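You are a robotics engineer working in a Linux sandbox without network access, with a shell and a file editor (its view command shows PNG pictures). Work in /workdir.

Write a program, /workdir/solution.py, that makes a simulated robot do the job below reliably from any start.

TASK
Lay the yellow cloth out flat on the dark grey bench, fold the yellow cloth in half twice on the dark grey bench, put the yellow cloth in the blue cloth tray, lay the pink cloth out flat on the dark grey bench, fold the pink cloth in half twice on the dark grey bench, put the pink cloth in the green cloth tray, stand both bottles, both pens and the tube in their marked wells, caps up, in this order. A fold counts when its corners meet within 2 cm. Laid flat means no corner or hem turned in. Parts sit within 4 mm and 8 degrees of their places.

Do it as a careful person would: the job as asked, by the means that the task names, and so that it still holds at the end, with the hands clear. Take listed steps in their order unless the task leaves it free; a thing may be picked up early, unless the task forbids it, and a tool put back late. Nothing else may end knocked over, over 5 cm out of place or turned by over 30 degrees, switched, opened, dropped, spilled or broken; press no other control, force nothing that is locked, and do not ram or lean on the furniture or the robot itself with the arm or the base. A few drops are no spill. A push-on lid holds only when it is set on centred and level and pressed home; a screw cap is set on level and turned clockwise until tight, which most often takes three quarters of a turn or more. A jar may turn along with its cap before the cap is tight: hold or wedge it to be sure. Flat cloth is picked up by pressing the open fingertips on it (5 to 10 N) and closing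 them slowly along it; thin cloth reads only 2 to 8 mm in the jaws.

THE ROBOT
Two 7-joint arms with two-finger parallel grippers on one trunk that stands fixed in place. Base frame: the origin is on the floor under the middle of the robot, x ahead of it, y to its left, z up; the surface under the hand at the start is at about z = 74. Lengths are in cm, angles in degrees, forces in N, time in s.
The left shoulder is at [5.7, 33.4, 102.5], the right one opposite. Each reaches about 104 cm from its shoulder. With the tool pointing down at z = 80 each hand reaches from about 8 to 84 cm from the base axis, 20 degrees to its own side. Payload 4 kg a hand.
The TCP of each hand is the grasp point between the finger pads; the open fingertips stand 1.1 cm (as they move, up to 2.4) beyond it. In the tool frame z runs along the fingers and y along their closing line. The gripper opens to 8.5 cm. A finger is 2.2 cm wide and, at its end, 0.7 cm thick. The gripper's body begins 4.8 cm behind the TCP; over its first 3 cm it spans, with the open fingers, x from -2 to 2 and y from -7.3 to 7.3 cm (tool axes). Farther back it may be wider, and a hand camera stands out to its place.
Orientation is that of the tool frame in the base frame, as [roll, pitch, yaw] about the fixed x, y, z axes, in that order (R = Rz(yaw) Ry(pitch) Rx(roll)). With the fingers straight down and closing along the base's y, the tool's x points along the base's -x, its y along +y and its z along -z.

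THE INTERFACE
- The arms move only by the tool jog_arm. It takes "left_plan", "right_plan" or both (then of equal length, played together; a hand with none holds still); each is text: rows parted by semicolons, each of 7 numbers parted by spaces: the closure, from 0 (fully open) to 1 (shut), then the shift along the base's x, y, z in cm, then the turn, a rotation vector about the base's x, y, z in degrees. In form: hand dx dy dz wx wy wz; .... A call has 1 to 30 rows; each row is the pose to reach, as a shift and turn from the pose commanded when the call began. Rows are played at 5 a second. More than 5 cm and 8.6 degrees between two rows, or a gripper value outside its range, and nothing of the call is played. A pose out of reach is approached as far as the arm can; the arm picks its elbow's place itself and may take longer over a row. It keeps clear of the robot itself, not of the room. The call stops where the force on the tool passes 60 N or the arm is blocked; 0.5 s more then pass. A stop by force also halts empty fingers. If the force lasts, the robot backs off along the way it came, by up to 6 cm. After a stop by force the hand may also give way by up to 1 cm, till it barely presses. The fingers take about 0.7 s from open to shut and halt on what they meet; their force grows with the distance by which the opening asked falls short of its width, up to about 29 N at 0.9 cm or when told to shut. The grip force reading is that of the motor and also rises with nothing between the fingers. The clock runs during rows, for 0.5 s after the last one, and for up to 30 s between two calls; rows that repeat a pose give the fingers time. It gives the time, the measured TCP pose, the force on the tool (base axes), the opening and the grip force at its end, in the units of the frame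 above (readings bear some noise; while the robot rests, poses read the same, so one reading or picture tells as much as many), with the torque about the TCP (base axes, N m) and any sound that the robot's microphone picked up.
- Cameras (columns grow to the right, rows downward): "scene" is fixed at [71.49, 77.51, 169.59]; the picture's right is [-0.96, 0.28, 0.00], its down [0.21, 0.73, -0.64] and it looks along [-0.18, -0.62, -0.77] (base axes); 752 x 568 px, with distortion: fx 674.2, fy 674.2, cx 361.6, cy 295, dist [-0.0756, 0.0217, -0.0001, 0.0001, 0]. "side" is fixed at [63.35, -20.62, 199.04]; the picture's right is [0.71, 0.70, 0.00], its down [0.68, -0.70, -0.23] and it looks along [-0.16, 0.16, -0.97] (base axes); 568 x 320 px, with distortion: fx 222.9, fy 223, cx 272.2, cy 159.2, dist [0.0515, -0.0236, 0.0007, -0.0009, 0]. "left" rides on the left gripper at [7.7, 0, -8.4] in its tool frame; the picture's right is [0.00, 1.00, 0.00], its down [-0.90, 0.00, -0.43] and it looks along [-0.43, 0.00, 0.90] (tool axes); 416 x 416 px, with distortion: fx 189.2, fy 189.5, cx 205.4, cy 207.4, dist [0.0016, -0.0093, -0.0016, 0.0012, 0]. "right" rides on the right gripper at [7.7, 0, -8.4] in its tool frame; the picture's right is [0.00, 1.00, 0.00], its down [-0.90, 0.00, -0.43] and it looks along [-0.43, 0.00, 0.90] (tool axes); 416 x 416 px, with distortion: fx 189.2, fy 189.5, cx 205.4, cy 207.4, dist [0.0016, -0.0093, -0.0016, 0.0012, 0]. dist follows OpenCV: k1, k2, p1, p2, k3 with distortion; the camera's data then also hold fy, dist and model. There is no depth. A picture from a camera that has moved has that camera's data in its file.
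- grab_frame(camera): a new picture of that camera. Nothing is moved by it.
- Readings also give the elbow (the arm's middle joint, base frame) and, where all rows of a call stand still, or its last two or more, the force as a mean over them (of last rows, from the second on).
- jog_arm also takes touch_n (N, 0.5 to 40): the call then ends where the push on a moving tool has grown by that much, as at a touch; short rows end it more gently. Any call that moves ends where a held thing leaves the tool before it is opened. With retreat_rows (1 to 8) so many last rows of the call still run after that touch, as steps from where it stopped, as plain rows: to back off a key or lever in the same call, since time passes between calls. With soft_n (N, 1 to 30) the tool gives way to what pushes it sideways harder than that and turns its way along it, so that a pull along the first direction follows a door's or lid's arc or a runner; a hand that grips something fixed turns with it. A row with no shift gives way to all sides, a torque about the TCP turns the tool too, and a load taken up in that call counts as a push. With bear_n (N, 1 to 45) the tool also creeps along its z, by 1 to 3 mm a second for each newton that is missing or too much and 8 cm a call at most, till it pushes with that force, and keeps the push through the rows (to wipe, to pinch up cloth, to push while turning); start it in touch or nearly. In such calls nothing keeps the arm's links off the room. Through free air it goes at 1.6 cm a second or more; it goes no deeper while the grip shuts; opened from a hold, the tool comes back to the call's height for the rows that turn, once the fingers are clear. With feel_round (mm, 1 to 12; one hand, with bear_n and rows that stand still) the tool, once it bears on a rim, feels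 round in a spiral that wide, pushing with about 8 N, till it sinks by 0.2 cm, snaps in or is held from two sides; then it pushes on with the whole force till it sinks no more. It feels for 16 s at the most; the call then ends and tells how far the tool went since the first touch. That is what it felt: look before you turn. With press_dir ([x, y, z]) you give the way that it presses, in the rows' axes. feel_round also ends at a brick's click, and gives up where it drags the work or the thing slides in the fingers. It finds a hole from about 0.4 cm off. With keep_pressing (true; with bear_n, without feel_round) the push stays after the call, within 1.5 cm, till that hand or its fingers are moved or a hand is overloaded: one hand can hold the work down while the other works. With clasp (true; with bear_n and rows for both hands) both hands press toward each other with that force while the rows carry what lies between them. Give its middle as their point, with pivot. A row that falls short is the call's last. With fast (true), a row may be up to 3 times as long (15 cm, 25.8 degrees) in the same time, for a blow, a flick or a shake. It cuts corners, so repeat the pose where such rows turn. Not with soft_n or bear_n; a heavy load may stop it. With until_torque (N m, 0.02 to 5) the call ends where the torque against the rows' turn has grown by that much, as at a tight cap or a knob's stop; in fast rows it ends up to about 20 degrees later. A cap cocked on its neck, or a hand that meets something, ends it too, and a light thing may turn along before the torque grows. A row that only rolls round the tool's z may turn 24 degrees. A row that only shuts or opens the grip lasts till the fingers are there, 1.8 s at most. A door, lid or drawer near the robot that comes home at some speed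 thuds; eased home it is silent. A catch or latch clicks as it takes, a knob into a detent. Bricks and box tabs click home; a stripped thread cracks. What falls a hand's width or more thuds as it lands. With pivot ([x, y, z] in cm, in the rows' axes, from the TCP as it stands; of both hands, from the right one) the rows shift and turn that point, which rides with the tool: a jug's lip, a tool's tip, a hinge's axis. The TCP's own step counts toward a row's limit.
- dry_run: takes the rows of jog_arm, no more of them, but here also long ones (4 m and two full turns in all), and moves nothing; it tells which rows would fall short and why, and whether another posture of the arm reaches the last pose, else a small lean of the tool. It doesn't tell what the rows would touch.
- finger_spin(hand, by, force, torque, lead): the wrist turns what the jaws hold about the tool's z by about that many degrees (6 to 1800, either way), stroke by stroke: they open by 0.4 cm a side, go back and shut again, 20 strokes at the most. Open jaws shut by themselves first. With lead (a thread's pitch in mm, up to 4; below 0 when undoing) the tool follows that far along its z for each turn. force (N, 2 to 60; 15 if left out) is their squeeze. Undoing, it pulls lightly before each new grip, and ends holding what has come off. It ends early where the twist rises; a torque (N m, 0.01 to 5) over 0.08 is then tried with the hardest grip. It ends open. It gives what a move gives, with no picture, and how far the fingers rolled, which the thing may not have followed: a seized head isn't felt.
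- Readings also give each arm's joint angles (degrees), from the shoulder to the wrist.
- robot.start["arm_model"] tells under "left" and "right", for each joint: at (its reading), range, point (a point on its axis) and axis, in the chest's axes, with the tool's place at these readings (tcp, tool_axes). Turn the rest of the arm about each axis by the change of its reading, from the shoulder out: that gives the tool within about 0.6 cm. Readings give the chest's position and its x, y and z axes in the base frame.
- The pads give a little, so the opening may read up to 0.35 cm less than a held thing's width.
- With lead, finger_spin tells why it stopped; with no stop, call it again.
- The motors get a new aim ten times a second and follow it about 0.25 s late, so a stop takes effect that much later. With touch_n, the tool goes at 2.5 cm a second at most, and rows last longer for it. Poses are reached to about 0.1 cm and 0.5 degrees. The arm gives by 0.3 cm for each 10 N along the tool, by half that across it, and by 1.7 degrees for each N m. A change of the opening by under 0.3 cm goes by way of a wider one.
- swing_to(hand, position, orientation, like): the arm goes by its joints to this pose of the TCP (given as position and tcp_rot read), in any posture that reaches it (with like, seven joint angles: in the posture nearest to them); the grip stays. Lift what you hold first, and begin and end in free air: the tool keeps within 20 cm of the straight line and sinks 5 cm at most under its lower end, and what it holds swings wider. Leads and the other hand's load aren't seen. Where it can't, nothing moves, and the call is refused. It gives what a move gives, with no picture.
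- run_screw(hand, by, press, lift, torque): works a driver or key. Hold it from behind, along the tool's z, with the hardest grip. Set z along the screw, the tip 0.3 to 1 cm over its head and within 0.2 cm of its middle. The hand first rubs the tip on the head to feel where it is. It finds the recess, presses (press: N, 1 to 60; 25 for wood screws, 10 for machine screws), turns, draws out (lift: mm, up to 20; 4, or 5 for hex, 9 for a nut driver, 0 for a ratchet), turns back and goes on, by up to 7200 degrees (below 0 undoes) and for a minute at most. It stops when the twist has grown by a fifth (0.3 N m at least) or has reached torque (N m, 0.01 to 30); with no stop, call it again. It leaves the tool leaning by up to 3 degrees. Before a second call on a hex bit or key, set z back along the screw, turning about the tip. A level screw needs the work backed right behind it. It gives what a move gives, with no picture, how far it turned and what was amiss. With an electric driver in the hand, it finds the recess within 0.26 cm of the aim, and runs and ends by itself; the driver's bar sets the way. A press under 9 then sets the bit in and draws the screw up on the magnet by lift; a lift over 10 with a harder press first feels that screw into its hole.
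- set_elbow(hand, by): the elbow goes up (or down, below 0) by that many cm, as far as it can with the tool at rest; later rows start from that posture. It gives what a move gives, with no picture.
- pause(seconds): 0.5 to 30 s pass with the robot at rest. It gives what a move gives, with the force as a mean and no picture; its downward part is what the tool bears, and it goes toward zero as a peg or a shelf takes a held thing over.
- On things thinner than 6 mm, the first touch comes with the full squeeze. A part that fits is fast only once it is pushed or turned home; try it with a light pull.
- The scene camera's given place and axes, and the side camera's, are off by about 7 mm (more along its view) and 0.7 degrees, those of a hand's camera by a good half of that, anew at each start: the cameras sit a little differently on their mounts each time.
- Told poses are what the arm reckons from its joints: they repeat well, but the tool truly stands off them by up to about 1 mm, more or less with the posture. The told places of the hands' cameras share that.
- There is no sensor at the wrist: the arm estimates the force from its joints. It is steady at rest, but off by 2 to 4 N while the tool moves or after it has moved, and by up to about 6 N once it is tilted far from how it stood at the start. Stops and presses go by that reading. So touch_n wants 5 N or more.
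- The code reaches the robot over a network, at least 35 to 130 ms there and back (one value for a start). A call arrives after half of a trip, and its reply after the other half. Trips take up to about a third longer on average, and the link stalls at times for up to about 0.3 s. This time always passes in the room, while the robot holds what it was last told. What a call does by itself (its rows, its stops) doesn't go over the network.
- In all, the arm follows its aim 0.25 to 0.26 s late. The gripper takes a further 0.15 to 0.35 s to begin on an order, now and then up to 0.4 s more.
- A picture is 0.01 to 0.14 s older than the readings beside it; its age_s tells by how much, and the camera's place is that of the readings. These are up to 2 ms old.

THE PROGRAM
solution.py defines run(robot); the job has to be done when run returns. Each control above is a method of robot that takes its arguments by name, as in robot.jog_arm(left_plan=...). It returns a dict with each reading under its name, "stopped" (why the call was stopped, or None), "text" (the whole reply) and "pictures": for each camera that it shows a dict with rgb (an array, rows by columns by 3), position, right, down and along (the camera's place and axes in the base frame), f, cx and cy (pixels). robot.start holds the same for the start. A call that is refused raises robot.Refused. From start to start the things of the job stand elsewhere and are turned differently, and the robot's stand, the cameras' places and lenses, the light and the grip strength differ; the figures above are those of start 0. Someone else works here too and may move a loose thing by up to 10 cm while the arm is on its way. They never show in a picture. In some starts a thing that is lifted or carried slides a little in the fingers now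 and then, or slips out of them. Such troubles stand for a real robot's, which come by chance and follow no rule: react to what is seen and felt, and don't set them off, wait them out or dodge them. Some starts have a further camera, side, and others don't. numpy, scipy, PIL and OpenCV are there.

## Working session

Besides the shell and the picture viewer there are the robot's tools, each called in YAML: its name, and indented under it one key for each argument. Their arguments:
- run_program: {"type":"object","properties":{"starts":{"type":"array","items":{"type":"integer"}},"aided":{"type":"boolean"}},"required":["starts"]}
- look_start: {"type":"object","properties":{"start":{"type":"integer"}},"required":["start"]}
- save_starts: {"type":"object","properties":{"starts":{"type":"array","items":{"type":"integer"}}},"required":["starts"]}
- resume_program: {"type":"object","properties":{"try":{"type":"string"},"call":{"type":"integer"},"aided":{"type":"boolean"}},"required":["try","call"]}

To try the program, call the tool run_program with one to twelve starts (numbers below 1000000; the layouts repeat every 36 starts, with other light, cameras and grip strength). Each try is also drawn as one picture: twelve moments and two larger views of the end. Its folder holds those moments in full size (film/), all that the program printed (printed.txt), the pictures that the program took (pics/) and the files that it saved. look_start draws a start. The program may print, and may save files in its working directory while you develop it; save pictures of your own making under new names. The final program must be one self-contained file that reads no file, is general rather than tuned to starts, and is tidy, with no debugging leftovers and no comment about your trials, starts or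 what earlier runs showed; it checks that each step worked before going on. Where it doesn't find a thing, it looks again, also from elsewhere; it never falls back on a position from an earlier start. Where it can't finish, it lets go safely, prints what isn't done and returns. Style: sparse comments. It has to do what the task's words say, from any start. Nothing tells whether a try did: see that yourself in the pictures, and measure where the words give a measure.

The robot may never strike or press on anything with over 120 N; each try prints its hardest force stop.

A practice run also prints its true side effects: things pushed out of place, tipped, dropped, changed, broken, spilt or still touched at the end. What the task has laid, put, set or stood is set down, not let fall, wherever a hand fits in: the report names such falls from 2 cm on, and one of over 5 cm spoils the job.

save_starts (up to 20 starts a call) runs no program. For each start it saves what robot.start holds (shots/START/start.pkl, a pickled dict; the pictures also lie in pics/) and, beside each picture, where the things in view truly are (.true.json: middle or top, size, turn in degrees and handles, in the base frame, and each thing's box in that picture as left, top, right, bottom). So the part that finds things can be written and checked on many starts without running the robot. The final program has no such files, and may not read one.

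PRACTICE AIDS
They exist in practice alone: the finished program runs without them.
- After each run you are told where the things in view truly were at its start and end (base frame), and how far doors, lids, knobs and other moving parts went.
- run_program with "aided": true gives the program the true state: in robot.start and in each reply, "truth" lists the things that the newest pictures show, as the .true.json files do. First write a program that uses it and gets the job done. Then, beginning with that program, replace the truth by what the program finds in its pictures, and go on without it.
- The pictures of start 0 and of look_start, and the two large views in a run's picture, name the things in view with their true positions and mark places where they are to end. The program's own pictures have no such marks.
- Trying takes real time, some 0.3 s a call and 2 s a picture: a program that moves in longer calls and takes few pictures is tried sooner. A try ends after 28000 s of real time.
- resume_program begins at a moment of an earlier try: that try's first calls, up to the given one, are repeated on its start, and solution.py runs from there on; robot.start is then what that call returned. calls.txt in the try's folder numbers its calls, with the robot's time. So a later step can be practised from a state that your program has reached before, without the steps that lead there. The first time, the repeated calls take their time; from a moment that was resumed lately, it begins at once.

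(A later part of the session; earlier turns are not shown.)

```bash
cd /workdir && cat dev/sv.py; for s in 1 4 5 11 14 16 23 29 30; do echo "== $s"; grep -E '^(SEEN y|ROUND|LAY)' runs/036_start$s/log.txt | sed -e 's/ at \[\[.*//' -e 's/SEEN yellow //' -e 's/ROUND //' | cut -c1-150; done
```

```text
# sv.py RUN [size] [slice]: ortho pictures at each SEEN, true corners marked
import sys,glob,pickle,cv2,numpy as np,os
sys.path.insert(0,'/workdir/dev')
from vw import *
S=int(sys.argv[2]) if len(sys.argv)>2 else 220
rows=[]
for name in sys.argv[1].split(','):
    run=glob.glob('/workdir/runs/'+name)[0] if '_' in name else glob.glob('/workdir/runs/'+name+'*')[0]
    f=open(run+'/seen.pkl','rb'); seen=[]
    while True:
        try: seen.append(pickle.load(f))
        except EOFError: break
    seen=eval('seen['+(sys.argv[3] if len(sys.argv)>3 else ':')+']')
    fs=sorted(glob.glob(run+'/pics/*.png'),key=lambda f:int(os.path.basename(f).split('_')[0]))
    grabs=[int(l.split()[0][1:]) for l in open(run+'/log.txt') if l.startswith('#') and ' grab ' in l]
    fs=fs[len(fs)-len(grabs):]
    ims=[]
    for n,col,rim,c in seen:
        m=(rim.min(0)+rim.max(0))/2; half=max(19,np.ptp(rim,axis=0).max()/2+1)
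        im=tile(fs[grabs.index(n)],m[0],m[1],half,S,run)
        im[-16:,:90]=0; cv2.putText(im,'#%d'%n,(3,S-4),0,.45,(0,255,255))
        for k,p in enumerate(c):
            cv2.putText(im,str(k),(int((m[1]-p[1]+half)/(2*half)*S)-3,int((m[0]-p[0]+half)/(2*half)*S)+4),0,.35,(0,0,255))
        ims.append(im)
    cols=max(1,1560//S); ims+=[ims[0]*0]*(-len(ims)%cols)
    rows+=[np.hstack(ims[i:i+cols]) for i in range(0,len(ims),cols)]
cv2.imwrite('/workdir/v/a.png',np.vstack(rows))
== 1
area 225 [17.6, 17.8, 16.1, 13.1] dent 4.38 whole  TRUE 0.31 80.7 [8.0, 13.9, 10.7, 10.4]
heap_grips [([54.8, 15.6], False), ([67.2, 8.4], False)]
LAY whole False way 1.0 span 14.28 taut 23.22 variant (2, 4.5)
area 129 [14.6, 12.6, 14.6, 12.6] dent 4.98 whole  TRUE 0.16 81.1 [3.3, 9.0, 10.6, 5.4]
heap_grips None
area 177 [19.7, 12.8, 16.7, 8.3] dent 2.14 whole  TRUE 0.24 80.8 [9.4, 16.9, 11.5, 4.1]
heap_grips [([39.6, 10.8], False), ([50.0, 3.0], False)]
LAY whole False way -1.0 span 13.33 taut 20.24 variant (2, 4.5)
area 264 [14.7, 15.9, 16.2, 23.0] dent 4.07 whole  TRUE 0.36 78.9 [6.5, 13.2, 11.0, 9.0]
corner_grips [([34.8, 9.6], False), ([35.9, -6.4], True)]
LAY whole False way -1.0 span 16.08 taut 18.99 variant (2, 4.5)
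area 366 [12.6, 23.2, 23.9, 23.1] dent 4.73 whole  TRUE 0.49 78.9 [10.7, 18.9, 21.5, 21.9]
corner_grips [([48.6, -1.0], True), ([37.5, -12.6], False)]
LAY whole False way 1.0 span 16.07 taut 21.68 variant (2, 4.5)
area 524 [27.2, 24.3, 25.8, 15.5] dent 1.98 whole  TRUE 0.71 76.8 [23.6, 26.2, 15.6, 25.3]
corner_grips [([44.9, 6.4], True), ([45.9, -15.8], True)]
LAY whole False way -1.0 span 22.15 taut 23.73 variant (2, 4.5)
area 656 [23.8, 27.2, 23.4, 27.3] dent 0.99 whole  TRUE 0.86 77.5 [25.3, 25.9, 22.9, 27.4]
== 4
area 206 [17.9, 12.4, 17.0, 13.2] dent 2.3 whole  TRUE 0.29 79.6 [8.5, 16.9, 11.8, 8.9]
corner_grips [([63.0, 14.1], False), ([68.6, 4.3], True)]
LAY whole False way 1.0 span 12.29 taut 19.04 variant (2, 4.5)
area 410 [23.4, 17.1, 15.8, 29.2] dent 2.72 whole  TRUE 0.56 78.7 [27.1, 20.7, 12.7, 12.2]
corner_grips [([49.7, 7.6], False), ([42.8, -6.9], True)]
LAY whole False way -1.0 span 15.93 taut 17.39 variant (2, 4.5)
area 605 [22.6, 25.8, 26.1, 23.1] dent 1.0 whole  TRUE 0.82 76.4 [19.8, 23.8, 25.3, 26.5]
hem_grips [([32.1, 7.4], True), ([55.0, 5.6], True)]
LAY whole True way 1.0 span 23.0 taut 24.72 variant (2, 4.5)
area 577 [27.4, 25.0, 26.3, 18.2] dent 0.78 whole  TRUE 0.78 76.7 [14.8, 27.4, 25.4, 26.9]
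hem_grips [([40.5, 10.3], True), ([40.8, -13.2], True)]
LAY whole True way -1.0 span 23.26 taut 24.14 variant (4.5, 7)
area 581 [20.7, 26.0, 23.8, 25.5] dent 1.67 whole  TRUE 0.79 77.4 [23.6, 27.5, 19.6, 27.5]
hem_grips [([51.0, 9.4], True), ([47.8, -13.4], True)]
LAY whole True way 1.0 span 22.89 taut 24.17 variant (3.5, 6)
area 677 [27.1, 24.4, 25.1, 26.8] dent 1.42 whole  TRUE 0.94 76.1 [27.0, 27.8, 23.7, 27.3]
hem_grips [([37.3, 8.5], True), ([41.3, -14.8], True)]
LAY whole True way -1.0 span 23.51 taut 24.26 variant (2, 4.5)
area 673 [24.6, 26.4, 25.4, 27.0] dent 1.05 whole  TRUE 0.92 75.6 [25.7, 27.4, 24.1, 27.6]
== 5
area 216 [16.0, 14.5, 20.9, 12.7] dent 4.45 whole  TRUE 0.3 79.5 [9.0, 12.6, 9.8, 9.1]
heap_grips [([52.6, 9.6], False), ([64.4, 3.0], False)]
LAY whole False way 1.0 span 13.86 taut 18.68 variant (4.5, 7)
area 588 [27.9, 27.7, 16.3, 27.2] dent 1.56 whole  TRUE 0.8 77.6 [26.6, 26.4, 25.2, 13.3]
hem_grips [([53.3, 7.5], True), ([38.6, -10.7], True)]
LAY whole True way -1.0 span 23.33 taut 25.0 variant (4.5, 7)
area 538 [17.5, 27.1, 21.7, 27.4] dent 1.04 whole  TRUE 0.73 76.8 [25.9, 16.3, 27.5, 16.5]
hem_grips [([50.7, 1.9], True), ([45.6, -21.0], True)]
LAY whole True way 1.0 span 23.08 taut 24.08 variant (3.5, 6)
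area 672 [27.2, 23.1, 27.3, 25.7] dent 1.45 whole  TRUE 0.91 75.8 [27.4, 22.0, 26.8, 26.5]
hem_grips [([40.1, 4.2], True), ([41.6, -19.3], True)]
LAY whole True way -1.0 span 23.31 taut 24.59 variant (2, 4.5)
area 676 [25.1, 27.3, 23.9, 27.4] dent 0.84 whole  TRUE 0.91 76.0 [27.0, 24.2, 27.2, 24.1]
hem_grips [([51.6, 5.5], True), ([51.2, -17.6], True)]
LAY whole True way 1.0 span 22.84 taut 23.46 variant (4.5, 7)
area 605 [22.9, 27.3, 21.0, 27.3] dent 1.14 whole  TRUE 0.82 75.9 [27.2, 22.2, 24.9, 22.9]
hem_grips [([42.7, 6.3], True), ([41.8, -17.4], True)]
LAY whole True way -1.0 span 23.48 taut 24.3 variant (3.5, 6)
area 623 [27.4, 21.7, 27.2, 23.8] dent 0.81 whole  TRUE 0.84 75.8 [26.3, 21.7, 27.1, 24.1]
== 11
area 235 [21.5, 13.0, 16.4, 13.2] dent 2.2 whole  TRUE 0.33 80.3 [7.0, 20.1, 11.0, 11.2]
heap_grips [([45.2, -5.0], False), ([58.8, -5.4], False)]
LAY whole False way -1.0 span 13.91 taut 18.11 variant (4.5, 7)
area 479 [14.5, 28.2, 25.0, 22.7] dent 3.45 whole  TRUE 0.65 78.9 [24.7, 20.9, 9.4, 27.4]
hem_grips [([51.1, -5.2], True), ([42.7, -27.2], True)]
LAY whole True way 1.0 span 23.37 taut 23.93 variant (4.5, 7)
area 685 [25.4, 26.6, 24.6, 27.1] dent 0.98 whole  TRUE 0.92 76.5 [24.7, 26.8, 26.5, 26.1]
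hem_grips [([40.0, -4.4], True), ([39.0, -27.8], True)]
LAY whole True way -1.0 span 23.26 taut 24.25 variant (3.5, 6)
area 686 [22.2, 27.0, 27.6, 27.6] dent 0.94 whole  TRUE 0.91 76.6 [27.4, 27.1, 22.7, 27.0]
hem_grips [([33.3, -6.5], True), ([57.1, -9.3], True)]
LAY whole True way 1.0 span 23.95 taut 25.29 variant (2, 4.5)
area 597 [27.5, 19.3, 26.9, 24.3] dent 1.43 whole  TRUE 0.8 75.9 [26.7, 25.0, 27.2, 18.9]
hem_grips [([40.2, -6.7], True), ([45.0, -30.0], True)]
LAY whole True way -1.0 span 23.62 taut 24.26 variant (4.5, 7)
area 626 [27.3, 23.6, 27.0, 22.0] dent 1.38 whole  TRUE 0.84 76.3 [27.4, 21.4, 26.6, 23.8]
hem_grips [([49.4, -2.8], True), ([53.5, -26.2], True)]
LAY whole True way 1.0 span 23.61 taut 24.9 variant (3.5, 6)
area 609 [23.3, 28.0, 20.6, 27.1] dent 0.78 whole  TRUE 0.81 76.2 [27.3, 20.8, 26.7, 23.5]
== 14
area 189 [19.4, 9.8, 17.8, 12.8] dent 3.84 whole  TRUE 0.27 80.4 [7.5, 18.1, 10.8, 8.4]
heap_grips [([61.8, 5.6], False), ([72.8, -1.0], False)]
LAY whole False way 1.0 span 12.78 taut 14.85 variant (4.5, 7)
area 309 [17.9, 19.6, 23.0, 17.2] dent 7.51 whole  TRUE 0.42 80.9 [11.7, 18.6, 12.8, 10.5]
corner_grips [([46.0, -10.3], True), ([51.7, -23.4], False)]
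LAY whole False way -1.0 span 14.47 taut 16.34 variant (4.5, 7)
area 609 [23.0, 25.5, 26.7, 25.9] dent 4.95 whole  TRUE 0.81 76.9 [26.0, 14.9, 21.2, 26.2]
hem_grips [([49.3, -6.2], True), ([52.9, -28.5], True)]
LAY whole True way 1.0 span 22.29 taut 25.6 variant (4.5, 7)
area 705 [27.5, 25.4, 27.1, 25.6] dent 0.88 whole  TRUE 0.94 75.8 [25.8, 27.2, 25.3, 27.0]
hem_grips [([38.9, -7.2], True), ([40.4, -30.7], True)]
LAY whole True way -1.0 span 23.08 taut 24.09 variant (3.5, 6)
area 666 [27.4, 25.0, 27.1, 23.4] dent 0.76 whole  TRUE 0.89 75.8 [23.7, 27.3, 24.9, 27.3]
hem_grips [([51.9, -3.1], True), ([53.2, -26.6], True)]
LAY whole True way 1.0 span 23.39 taut 24.8 variant (2, 4.5)
area 719 [25.7, 26.8, 27.3, 27.3] dent 2.08 whole  TRUE 0.97 75.5 [26.9, 27.6, 25.8, 25.3]
hem_grips [([37.2, -5.2], True), ([36.5, -28.3], True)]
LAY whole True way -1.0 span 22.86 taut 24.03 variant (4.5, 7)
area 587 [23.7, 27.5, 19.3, 27.3] dent 1.0 whole  TRUE 0.78 76.8 [18.5, 25.1, 23.1, 27.3]
== 16
area 220 [21.9, 16.2, 13.4, 12.6] dent 2.84 whole  TRUE 0.32 80.1 [7.4, 18.4, 12.7, 10.0]
heap_grips [([56.0, 9.8], False), ([67.6, -0.2], False)]
LAY whole False way 1.0 span 15.43 taut 21.09 variant (2, 4.5)
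area 412 [29.7, 29.4, 10.5, 18.9] dent 3.6 whole  TRUE 0.55 78.6 [14.5, 26.0, 25.2, 10.7]
corner_grips [([46.2, 1.6], True), ([56.2, -16.1], True)]
LAY whole False way -1.0 span 20.34 taut 22.43 variant (2, 4.5)
area 483 [27.4, 26.0, 13.5, 24.3] dent 2.7 whole  TRUE 0.66 77.4 [26.9, 23.9, 15.2, 22.7]
corner_grips [([52.5, 0.9], True), ([36.3, 2.1], True)]
LAY whole False way -1.0 span 16.09 taut 17.28 variant (2, 4.5)
area 538 [21.9, 24.0, 22.7, 22.8] dent 1.45 whole  TRUE 0.72 78.6 [24.6, 20.8, 25.9, 19.7]
corner_grips [([33.7, -0.3], True), ([52.1, 0.1], True)]
LAY whole False way 1.0 span 18.45 taut 19.91 variant (2, 4.5)
area 533 [23.8, 20.2, 23.8, 24.2] dent 2.14 whole  TRUE 0.71 77.2 [20.3, 24.7, 17.0, 19.2]
corner_grips [([41.7, -15.9], True), ([57.7, -14.0], True)]
LAY whole False way -1.0 span 16.24 taut 16.75 variant (2, 4.5)
area 556 [21.4, 28.2, 23.6, 21.5] dent 1.72 whole  TRUE 0.73 77.5 [26.0, 21.2, 17.6, 16.3]
corner_grips [([50.9, 2.5], True), ([49.9, -11.7], True)]
LAY whole False way 1.0 span 15.17 taut 15.69 variant (2, 4.5)
area 486 [20.9, 25.3, 23.3, 19.7] dent 3.08 whole  TRUE 0.65 77.7 [23.6, 21.9, 13.0, 23.5]
== 23
area 203 [17.0, 10.8, 19.1, 13.7] dent 3.71 whole  TRUE 0.29 79.4 [7.5, 16.7, 11.0, 9.5]
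heap_grips [([64.0, 4.2], False), ([72.2, -4.8], False)]
LAY whole False way -1.0 span 12.66 taut 19.21 variant (4.5, 7)
area 387 [21.3, 15.5, 27.3, 16.8] dent 1.99 whole  TRUE 0.53 79.0 [26.9, 6.8, 18.3, 7.3]
hem_grips [([44.7, -0.3], True), ([48.8, -23.1], True)]
LAY whole True way 1.0 span 23.0 taut 24.72 variant (4.5, 7)
area 644 [26.7, 26.9, 20.4, 27.7] dent 1.53 whole  TRUE 0.88 76.9 [27.4, 27.0, 27.5, 20.4]
hem_grips [([48.5, 1.7], True), ([43.1, -21.5], True)]
LAY whole True way -1.0 span 23.69 taut 24.63 variant (3.5, 6)
area 684 [26.9, 25.5, 27.4, 24.1] dent 1.52 whole  TRUE 0.93 75.7 [27.6, 26.9, 25.9, 25.0]
hem_grips [([58.6, 2.0], True), ([60.2, -21.7], True)]
LAY whole True way 1.0 span 23.62 taut 24.36 variant (2, 4.5)
area 679 [27.3, 26.1, 26.5, 23.7] dent 0.84 whole  TRUE 0.92 76.2 [26.7, 26.6, 27.3, 24.5]
hem_grips [([44.9, -2.3], True), ([46.0, -25.4], True)]
LAY whole True way -1.0 span 22.86 taut 24.31 variant (4.5, 7)
area 671 [22.2, 27.0, 27.7, 26.4] dent 0.96 whole  TRUE 0.91 76.6 [27.2, 22.0, 27.2, 27.4]
hem_grips [([39.1, -2.4], True), ([62.3, -5.5], True)]
LAY whole True way 1.0 span 23.47 taut 24.4 variant (3.5, 6)
area 630 [23.4, 27.8, 22.3, 27.0] dent 1.61 whole  TRUE 0.84 76.4 [23.9, 27.1, 23.2, 26.7]
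== 29
area 228 [15.6, 14.0, 19.2, 13.4] dent 2.19 whole  TRUE 0.33 79.9 [9.9, 13.1, 10.5, 12.1]
heap_grips [([70.6, 23.2], False), ([79.0, 14.8], False)]
LAY whole False way 1.0 span 12.07 taut 17.67 variant (4.5, 7)
area 386 [23.4, 12.2, 23.5, 29.4] dent 4.01 whole  TRUE 0.54 80.0 [26.5, 23.5, 11.4, 16.1]
corner_grips [([61.8, 14.7], True), ([46.6, -1.1], True)]
LAY whole False way -1.0 span 21.71 taut 22.56 variant (4.5, 7)
area 502 [22.2, 22.6, 24.2, 19.9] dent 2.97 whole  TRUE 0.67 78.2 [23.4, 23.2, 26.8, 17.0]
hem_grips [([48.6, 13.6], True), ([55.4, -7.9], True)]
LAY whole True way 1.0 span 22.29 taut 25.7 variant (4.5, 7)
area 604 [22.9, 26.5, 24.5, 24.2] dent 1.45 whole  TRUE 0.83 77.2 [27.3, 21.7, 27.4, 24.2]
corner_grips [([46.4, 15.8], True), ([44.5, -2.0], True)]
LAY whole False way -1.0 span 18.29 taut 19.7 variant (3.5, 6)
area 601 [25.4, 22.5, 26.2, 23.1] dent 1.8 whole  TRUE 0.79 78.0 [24.9, 23.8, 26.6, 21.6]
hem_grips [([54.2, 13.0], True), ([55.5, -9.6], True)]
LAY whole True way 1.0 span 22.54 taut 25.53 variant (3.5, 6)
area 618 [19.8, 27.4, 25.0, 27.3] dent 1.08 whole  TRUE 0.82 77.6 [27.5, 20.9, 26.2, 24.9]
hem_grips [([45.9, 15.3], True), ([44.4, -8.3], True)]
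LAY whole True way -1.0 span 23.52 taut 24.59 variant (2, 4.5)
area 716 [26.1, 26.7, 26.8, 26.7] dent 0.6 whole  TRUE 0.95 76.7 [26.8, 26.2, 27.1, 27.0]
== 30
area 231 [13.0, 18.4, 16.5, 16.3] dent 1.98 whole  TRUE 0.32 80.3 [8.7, 15.3, 11.1, 13.4]
heap_grips [([44.6, 11.2], False), ([57.2, 1.6], False)]
LAY whole False way 1.0 span 15.78 taut 19.33 variant (3.5, 6)
area 254 [24.0, 8.1, 26.5, 12.5] dent 2.63 whole  TRUE 0.33 78.7 [6.4, 22.3, 13.6, 16.6]
heap_grips [([54.8, 4.8], False), ([57.0, -15.4], False)]
LAY whole False way 1.0 span 20.32 taut 23.17 variant (3.5, 6)
area 255 [11.2, 26.6, 8.7, 26.8] dent 2.23 whole  TRUE 0.33 78.7 [5.1, 24.0, 8.7, 18.9]
corner_grips [([59.3, -2.3], False), ([53.3, -12.9], True)]
LAY whole False way 1.0 span 11.64 taut 12.98 variant (3.5, 6)
area 221 [27.1, 12.0, 27.1, 12.0] dent 6.72 whole  TRUE 0.31 79.0 [7.1, 14.9, 4.8, 17.4]
heap_grips [([53.0, 1.6], False), ([60.8, -14.0], False)]
LAY whole False way 1.0 span 17.44 taut 20.89 variant (3.5, 6)
area 361 [20.4, 26.5, 10.2, 22.9] dent 2.55 whole  TRUE 0.48 78.0 [4.9, 22.6, 9.4, 18.3]
corner_grips [([45.7, -10.8], True), ([58.5, -17.1], True)]
LAY whole False way -1.0 span 14.58 taut 16.94 variant (3.5, 6)
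area 467 [18.1, 23.8, 21.2, 22.9] dent 1.17 whole  TRUE 0.64 77.6 [16.7, 25.5, 9.5, 21.9]
corner_grips [([53.7, -10.5], True), ([33.4, -10.9], True)]
LAY whole False way 1.0 span 20.41 taut 21.37 variant (3.5, 6)
area 452 [16.3, 26.9, 19.8, 23.3] dent 1.67 whole  TRUE 0.59 77.8 [14.9, 26.8, 10.8, 23.5]
```

```bash
cd /workdir && python3 dev/sv.py 036_start1,036_start4,036_start5,036_start11,036_start14 220 1:8 2>&1 | tail -3
```

```text
(no output)
```

View /workdir/v/a.png

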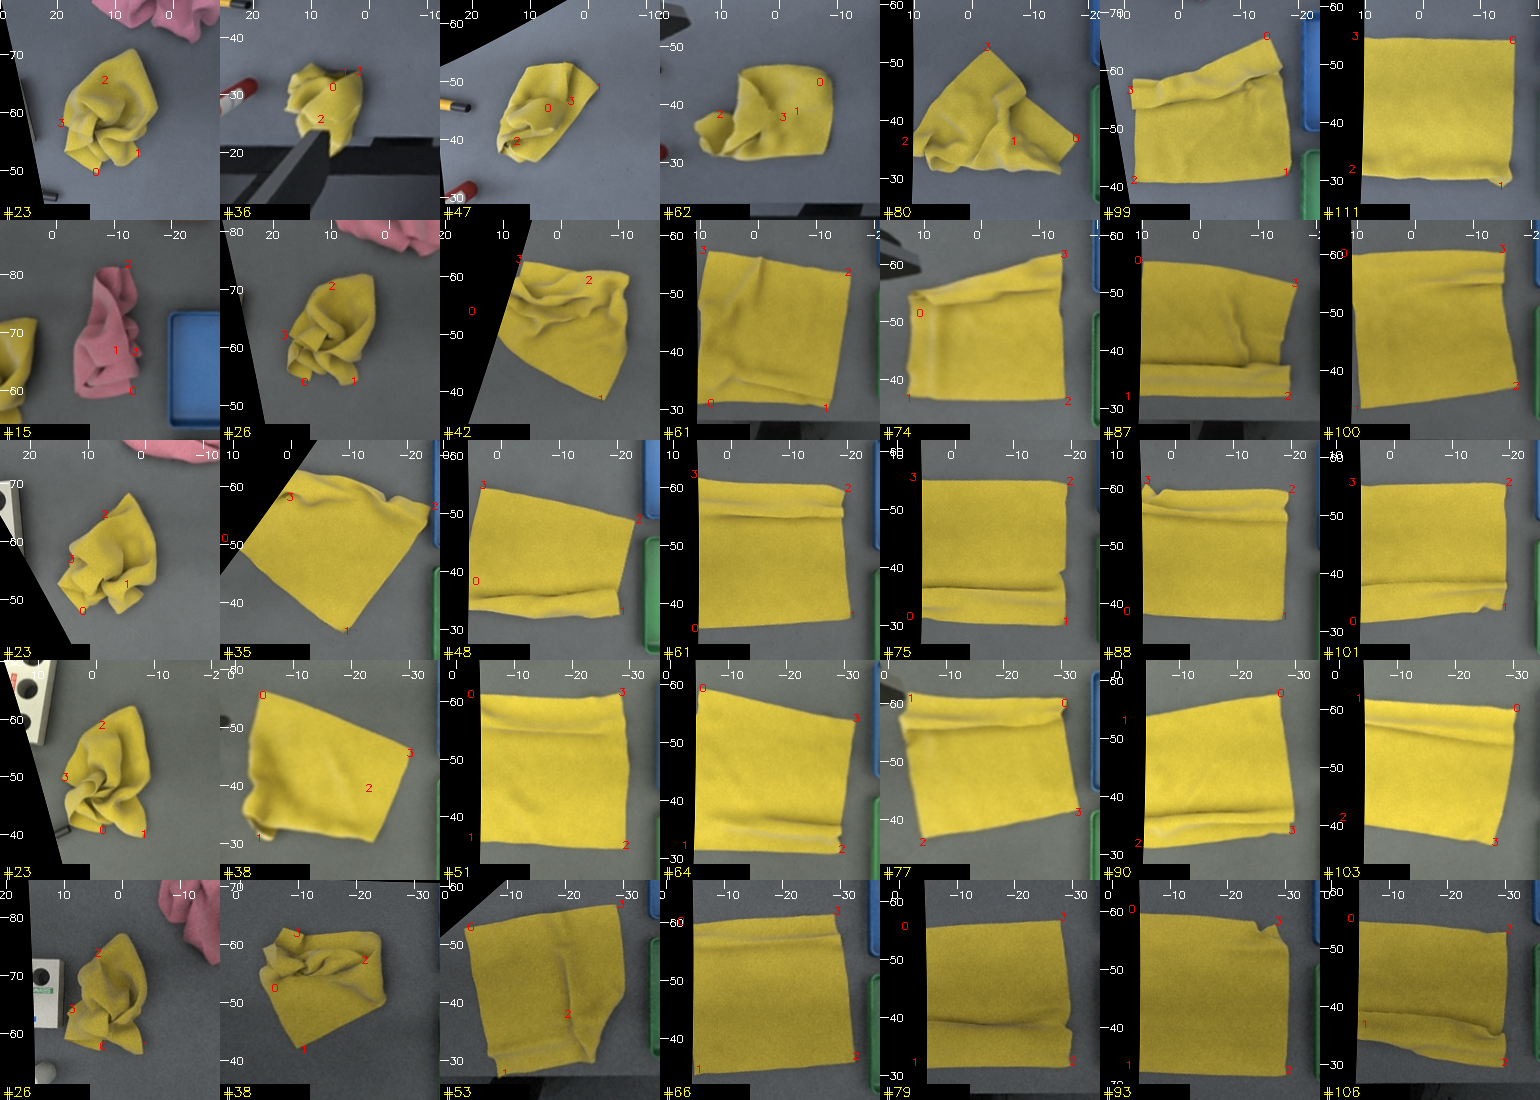

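```bash
cd /workdir && awk '/^#(4[89]|5[0-9]|6[0-9]|7[0-5]) /' runs/036_start5/log.txt | grep -v grab | cut -c1-170; echo; grep -A7 'LAY whole True' runs/036_start14/log.txt | grep -v grab | cut -c1-170 | head -40
```

```text
#49 jog_ 3s t=133.3 l 50.7 1.8 87.1 y77 l0,0 F-0,1,0 w6.05/0 r 45.7 -21.0 87.0 y-102 l-0,-0 F2,0,-1 w5.98/0   
#50 jog_ 2s t=134.5 l 50.7 1.8 76.7 y78 l-0,-0 F2,0,-1 w6.05/0 r 45.7 -20.9 76.7 y-102 l0,0 F1,-1,2 w5.98/0   
#51 jog_ 5s t=136.3 l 50.7 1.8 76.0 y78 l0,-0 F-1,3,8 w6.16/2 r 45.7 -20.9 76.0 y-102 l0,0 F-0,-0,5 w6.05/0  {'bear_n': 8, 'press_dir': [0, 0, -1]} 
#52 jog_ 47s t=146.9 l 50.7 1.7 76.6 y78 l0,-0 F-1,2,8 w0.24/21 r 45.8 -20.8 76.6 y-102 l0,0 F0,0,8 w0.32/22  {'bear_n': 8, 'press_dir': [0, 0, -1]} 
#53 jog_ 15s t=149.8 l 21.9 5.4 100.0 y90 l-0,0 F1,2,-2 w0.24/22 r 21.8 -17.9 100.1 y-90 l0,0 F1,0,0 w0.32/22   
#54 jog_ 5s t=151.1 l 22.0 5.7 100.0 y90 l-0,-0 F1,-1,-1 w0.24/22 r 21.9 -18.4 100.1 y-90 l0,0 F1,1,0 w0.32/22  {'touch_n': 5} stopped in row 3 (left hand): the force on 
#55 jog_ 18s t=154.8 l 47.1 5.5 77.1 y90 l0,0 F2,1,-0 w0.24/22 r 47.0 -18.1 77.0 y-90 l0,-0 F2,-1,1 w0.32/22   
#56 jog_ 9s t=156.4 l 47.0 5.5 76.7 y90 l0,0 F-1,1,7 w0.24/22 r 47.0 -18.1 76.7 y-90 l0,-0 F-1,-1,7 w0.32/22  {'bear_n': 8, 'press_dir': [0, 0, -1]} 
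#57 jog_ 15s t=160.2 l 56.0 5.5 76.1 y90 l0,0 F-1,1,9 w6.12/3 r 56.0 -18.1 76.0 y-90 l0,-0 F-4,-2,6 w6.05/2   
#58 jog_ 3s t=161.9 l 56.0 5.6 81.5 y90 l0,0 F2,2,0 w5.98/0 r 55.9 -18.1 81.8 y-90 l-0,-0 F-1,-1,0 w5.95/0   
#59 jog_ 2s t=163.9 l 46.0 6.2 107.0 y90 l-0,0 F2,0,-1 w8.50/0 r 46.0 -18.8 107.0 y-90 l0,-0 F1,0,-2 w8.47/0   
#62 jog_ 2s t=166.5 l 40.1 4.2 87.1 y93 l-0,-0 F1,0,-2 w6.05/0 r 41.6 -19.4 87.0 y-87 l-0,0 F0,0,0 w6.05/0   
#63 jog_ 2s t=167.9 l 40.1 4.2 76.7 y93 l-0,-0 F1,-0,-1 w6.05/0 r 41.6 -19.4 76.7 y-86 l-0,0 F-1,-1,3 w6.05/0   
#64 jog_ 7s t=170.4 l 40.1 4.1 76.0 y94 l0,-0 F-0,2,8 w6.12/2 r 41.6 -19.3 76.0 y-86 l-0,0 F1,-0,5 w6.09/0  {'bear_n': 8, 'press_dir': [0, 0, -1]} 
#65 jog_ 51s t=185.8 l 40.2 4.0 76.6 y94 l0,0 F-1,1,8 w0.28/22 r 41.8 -19.2 76.6 y-86 l-0,0 F1,-1,7 w0.63/4  {'bear_n': 8, 'press_dir': [0, 0, -1]} 
#66 jog_ 8s t=188.3 r 41.7 -19.2 76.6 y-86 l-0,0 F1,-1,-0 w0.24/22   
#67 jog_ 15s t=192.2 l 69.8 5.5 100.1 y90 l11,-5 F0,2,-0 w0.28/22 r 69.8 -18.1 100.1 y-90 l4,1 F-0,-1,-0 w0.24/22   
#68 jog_ 4s t=193.5 l 69.8 6.0 100.0 y90 l11,-5 F1,0,0 w0.28/22 r 69.9 -18.6 100.0 y-90 l4,1 F-1,0,-1 w0.24/21  {'touch_n': 5} stopped in row 3 (right hand): the force on
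#69 jog_ 13s t=197.3 l 43.5 5.8 77.0 y90 l0,-0 F1,-1,1 w0.28/22 r 43.5 -18.3 77.1 y-90 l-0,0 F-2,-1,3 w0.24/21   
#70 jog_ 6s t=198.9 l 43.5 5.7 76.8 y90 l0,-0 F1,1,8 w0.28/22 r 43.5 -18.4 76.7 y-90 l-0,0 F0,1,7 w0.24/21  {'bear_n': 8, 'press_dir': [0, 0, -1]} 
#71 jog_ 12s t=202.3 l 36.2 5.7 76.0 y90 l1,-0 F3,1,8 w6.16/2 r 36.2 -18.3 76.0 y-90 l1,0 F4,-0,9 w6.12/2   
#72 jog_ 3s t=203.3 l 35.9 5.7 78.9 y90 l1,-0 F-1,-2,-0 w5.98/0 r 35.9 -18.4 78.7 y-90 l0,0 F-2,-1,-0 w5.98/0   stopped in row 2 (right hand): the held thing left the too
#73 jog_ 2s t=205.3 l 46.0 6.4 106.8 y90 l-0,0 F0,-0,-1 w8.50/0 r 46.0 -18.9 107.0 y-90 l-0,0 F-0,-0,-2 w8.50/0   

LAY whole True way 1.0 span 22.29 taut 25.6 variant (4.5, 7)
#60 jog_ 13s t=196.1 l 46.0 -4.1 77.0 y90 l-0,0 F-1,-2,1 w0.22/30 r 46.1 -29.3 77.0 y-90 l0,-0 F2,1,3 w0.22/30   
#61 jog_ 6s t=197.7 l 46.0 -4.1 76.7 y90 l0,0 F0,0,8 w0.22/30 r 46.0 -29.3 76.8 y-90 l0,-0 F-3,1,8 w0.22/30  {'bear_n': 8, 'press_dir': [0, 0, -1]} 
#62 jog_ 11s t=201.7 l 55.9 -4.1 76.0 y90 l-1,0 F-2,0,8 w6.10/2 r 55.9 -29.3 76.0 y-91 l-0,-0 F-3,1,7 w6.07/2   
#63 jog_ 3s t=202.8 l 56.0 -4.0 81.6 y90 l-0,0 F-1,0,-0 w5.96/0 r 56.0 -29.4 81.8 y-91 l-0,-0 F-1,0,1 w6.03/0   
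#64 jog_ 2s t=204.8 l 46.0 -4.3 107.1 y90 l0,0 F-0,-1,-1 w8.51/0 r 46.0 -29.2 106.9 y-90 l0,0 F-1,1,1 w8.51/0   
--
LAY whole True way -1.0 span 23.08 taut 24.09 variant (3.5, 6)
#73 jog_ 16s t=230.2 l 45.1 -5.0 77.1 y90 l0,-0 F-1,-1,1 w0.30/30 r 45.1 -28.5 77.0 y-89 l0,0 F-2,3,4 w0.22/29   
#74 jog_ 5s t=231.8 l 45.2 -5.0 76.7 y90 l0,-0 F-2,1,9 w0.30/30 r 45.1 -28.5 76.6 y-89 l0,0 F-3,2,7 w0.30/29  {'bear_n': 8, 'press_dir': [0, 0, -1]} 
#75 jog_ 12s t=235.6 l 36.6 -5.0 76.1 y90 l1,-0 F3,-0,11 w6.03/3 r 36.3 -28.5 76.0 y-89 l1,0 F3,1,10 w6.10/3   
#76 jog_ 5s t=236.7 l 36.2 -4.9 79.5 y90 l1,-0 F-2,-1,2 w6.29/0 r 36.0 -28.6 79.6 y-89 l0,-0 F-1,1,0 w5.99/0   stopped in row 2 (left hand): the held thing left the tool;
#77 jog_ 4s t=239.5 l 46.0 -4.1 106.8 y90 l-0,1 F0,0,0 w8.51/0 r 46.0 -29.2 106.9 y-89 l-0,-0 F-0,0,-0 w8.51/0   
--
LAY whole True way 1.0 span 23.39 taut 24.8 variant (2, 4.5)
#87 jog_ 13s t=268.6 l 48.5 -4.5 77.0 y90 l0,0 F2,-0,1 w0.22/30 r 48.5 -28.8 77.4 y-90 l1,-0 F-2,2,7 w0.44/9   
#88 jog_ 7s t=270.7 l 48.6 -4.6 76.7 y90 l0,0 F-0,-1,8 w0.22/30 r 48.5 -28.8 77.0 y-90 l0,-0 F-0,2,4 w0.30/30  {'bear_n': 8, 'press_dir': [0, 0, -1]} 
#89 jog_ 10s t=274.1 l 56.0 -4.7 76.0 y90 l-0,0 F-2,-1,9 w6.10/2 r 56.0 -28.9 76.2 y-90 l0,-0 F-2,0,0 w6.03/0   
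#90 jog_ 4s t=275.2 l 56.1 -4.5 81.4 y90 l-0,1 F1,-0,0 w5.99/0 r 55.9 -28.9 82.2 y-90 l0,0 F-1,-0,0 w6.03/0   
#91 jog_ 3s t=278.0 l 46.0 -4.1 106.9 y90 l-0,-0 F1,0,-0 w8.51/0 r 46.0 -29.2 107.0 y-90 l-0,-0 F-0,-0,0 w8.47/0   
--
LAY whole True way -1.0 span 22.86 taut 24.03 variant (4.5, 7)
#100 jog_ 23s t=298.0 l 46.1 -5.0 77.3 y90 l0,-0 F-1,-1,4 w0.30/15 r 46.0 -28.5 77.0 y-91 l-0,-0 F0,1,2 w0.30/30   
#101 jog_ 10s t=299.6 l 46.1 -5.0 77.3 y90 l0,-0 F-2,-1,8 w0.30/15 r 46.1 -28.5 76.8 y-91 l-0,-0 F-4,2,8 w0.30/30  {'bear_n': 8, 'press_dir': [0, 0, -1]} 
#102 jog_ 23s t=304.3 l 36.2 -4.9 76.1 y89 l1,0 F1,0,5 w6.10/2 r 36.0 -28.4 76.0 y-91 l-0,-0 F1,-0,11 w6.10/2   
#103 jog_ 5s t=305.3 l 36.1 -5.0 79.4 y89 l1,-1 F-1,-0,2 w6.03/0 r 36.0 -28.5 78.8 y-91 l-0,-0 F-2,2,2 w5.99/0   stopped in row 2 (right hand): the held thing left the to
#104 jog_ 4s t=307.3 l 46.0 -4.0 106.7 y89 l-0,0 F-0,-0,-1 w8.47/0 r 46.0 -29.3 107.0 y-91 l0,0 F-2,1,-0 w8.51/0   
```

```bash
cd /workdir && python3 dev/sv.py 036_start16,036_start23,036_start29,036_start30 220 -7: 2>&1 | tail -3; sed -n '/^zone/,/^#36/p' runs/036_start29/log.txt | grep -v grab | cut -c1-190 | head -24; sed -n '/^#24/,/^#36/p' runs/036_start1/log.txt | grep -v grab | cut -c1-230
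```

```text
zone [50.8, 3.1]
#10 jog_ 10s t=20.7 l 69.5 9.1 107.2 y235 l13,-5 F0,-1,-0 w8.52/0 r 69.5 -15.8 107.1 y-235 l10,2 F-1,-1,-1 w8.52/0   
SEEN pink area 208 [22.6, 8.4, 23.4, 10.1] dent 1.5 CUT  TRUE 0.31 79.7 [7.9, 16.4, 14.7, 8.9] at [[59.3, -6.3, 74.1], [66.7, -3.4, 74.1], [81.8, -9.8, 74.1], [67.9, -5.3, 76.1]]
#13 jog_ 3s t=23.9 l 70.0 9.2 106.8 y180 l13,-5 F-0,0,-1 w8.52/0 r 70.0 -15.8 106.9 y-180 l12,3 F0,-1,-0 w8.52/0   
SEEN pink area 210 [22.8, 8.1, 23.2, 10.9] dent 1.42 CUT  TRUE 0.31 79.7 [7.9, 16.4, 14.7, 8.9] at [[59.3, -6.3, 74.1], [66.7, -3.4, 74.1], [81.8, -9.8, 74.1], [67.9, -5.3, 76.1]]
#16 jog_ 1s t=25.0 l 69.8 9.2 107.0 y180 l13,-5 F-0,1,-1 w8.52/0 r 69.8 -15.8 107.0 y-180 l9,3 F-0,-1,-0 w8.52/0   
SEEN pink area 210 [22.9, 8.1, 23.8, 10.7] dent 1.36 whole  TRUE 0.31 79.7 [7.9, 16.4, 14.7, 8.9] at [[59.3, -6.3, 74.1], [66.7, -3.4, 74.1], [81.8, -9.8, 74.1], [67.9, -5.3, 76.1]]
#19 jog_ 3s t=28.2 l 37.9 36.0 104.0 y150 l0,-0 F-0,-2,-0 w8.52/0   
#20 jog_ 6s t=33.2 r 67.2 -2.8 87.0 y-56 l0,0 F-1,-2,0 w6.00/0   
#21 jog_ 3s t=34.5 r 67.3 -2.8 79.2 y-57 l0,0 F-1,0,0 w6.00/0   
#22 jog_ 100s t=65.9 r 67.3 -2.8 79.1 y-57 l0,0 F-1,-0,-0 w0.24/21   
#23 jog_ 5s t=66.9 r 67.3 -2.8 82.6 y-57 l0,0 F-0,-1,-1 w0.24/21   
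#24 jog_ 29s t=72.4 r 83.8 -4.9 80.6 y-57 l24,9 F-2,-1,0 w0.24/21   
#25 jog_ 5s t=74.0 r 83.8 -4.9 80.5 y-57 l24,9 F-2,-1,-0 w3.05/0   
#26 jog_ 1s t=75.1 r 83.7 -5.0 87.0 y-57 l26,9 F-2,0,-1 w3.05/0   
#27 jog_ 3s t=78.3 l 73.7 31.1 107.1 y150 l14,-0 F1,-1,-1 w8.52/0 r 73.7 6.0 107.0 y-57 l26,15 F-3,0,-1 w8.47/0   
SEEN yellow area 228 [15.6, 14.0, 19.2, 13.4] dent 2.19 whole  TRUE 0.33 79.9 [9.9, 13.1, 10.5, 12.1] at [[64.5, 23.2, 74.1], [67.2, 13.7, 74.2], [79.9, 17.0, 74.1], [76.0, 26.8, 74.2]]
ROUND heap_grips [([70.6, 23.2], False), ([79.0, 14.8], False)]
#30 jog_ 4s t=83.3 l 70.7 23.1 87.0 y164 l-0,-0 F-0,-1,-1 w6.05/0 r 78.0 13.9 87.0 y-139 l30,26 F-2,-1,-2 w6.00/0   
#31 jog_ 4s t=84.8 l 70.5 23.2 79.0 y164 l-0,0 F-0,-1,0 w6.05/0 r 78.0 13.9 79.2 y-139 l30,26 F-2,1,-1 w6.00/0   
#32 jog_ 93s t=112.2 l 70.5 23.2 79.0 y164 l-0,0 F0,-0,-1 w0.31/21 r 78.0 14.0 79.3 y-139 l30,26 F-2,-0,-0 w0.00/17   
#33 jog_ 6s t=113.4 l 70.6 23.2 82.6 y164 l0,0 F1,-1,-0 w0.31/21 r 78.0 14.0 82.8 y-139 l30,26 F-2,-0,-1 w0.00/17   
#34 jog_ 6s t=115.4 r 78.2 14.1 78.7 y-139 l31,26 F-1,-1,2 w6.00/0   
#35 jog_ 13s t=119.7 r 78.0 13.9 78.1 y-139 l30,26 F-2,0,0 w0.00/17   
#24 jog_ 3s t=66.8 l 54.8 15.7 87.0 y175 l-0,0 F-0,0,0 w6.00/0 r 66.9 8.0 86.9 y-125 l9,13 F-0,-2,0 w6.00/0   
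#25 jog_ 3s t=68.3 l 54.8 15.6 79.0 y174 l-0,0 F0,1,1 w6.00/0 r 66.9 7.8 79.2 y-125 l9,13 F-2,-2,0 w6.00/0   
#26 jog_ 52s t=82.1 l 54.8 15.5 79.0 y174 l-0,0 F-0,1,1 w0.17/28 r 66.9 7.8 79.3 y-125 l9,13 F-1,0,2 w0.17/26   
#27 jog_ 6s t=83.0 l 54.8 15.6 82.6 y174 l-0,-0 F0,1,1 w0.17/27 r 66.9 7.9 82.8 y-125 l9,13 F-1,-0,-0 w0.17/27   
#28 jog_ 20s t=87.4 l 24.9 5.5 106.0 y117 l-0,-0 F1,0,-0 w0.17/27 r 25.0 -8.9 106.0 y-183 l16,-1 F1,1,0 w0.07/26   
#29 jog_ 15s t=90.2 l 24.9 10.0 106.0 y117 l0,-0 F1,-3,1 w0.17/27 r 25.1 -13.2 106.0 y-183 l16,-1 F1,5,1 w0.07/26  {'touch_n': 5} stopped in row 12 (right hand): the force on the tool changed by as much as was asked; the commanded
LAY whole False way 1.0 span 14.28 taut 23.22 variant (2, 4.5)
#30 jog_ 7s t=91.6 l 28.2 9.8 102.8 y117 l-1,0 F-0,1,-0 w0.17/26 r 27.9 -13.3 102.8 y-183 l16,-1 F1,-1,-0 w0.00/22   stopped in row 4 (right hand): the held thing left the tool; the commanded pose is now the measured one
#31 jog_ 9s t=93.5 l 28.1 9.7 80.1 y117 l-0,0 F-0,0,1 w0.17/28 r 27.9 -13.2 80.1 y-183 l16,-1 F0,-1,-0 w0.00/22   
#32 jog_ 8s t=95.3 l 28.1 9.7 80.1 y117 l-0,0 F-1,0,1 w2.95/0 r 27.9 -13.2 80.1 y-183 l16,-1 F1,-1,0 w3.00/0   
#33 jog_ 4s t=96.4 l 28.0 9.7 87.0 y117 l-0,0 F-0,0,0 w2.95/0 r 27.9 -13.3 87.0 y-183 l16,-1 F0,1,1 w3.00/0   
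#34 jog_ 4s t=99.2 l 46.1 10.8 107.0 y117 l0,-0 F0,1,2 w8.52/0 r 46.0 -14.2 107.0 y-183 l0,0 F-1,0,-1 w8.52/0   
```

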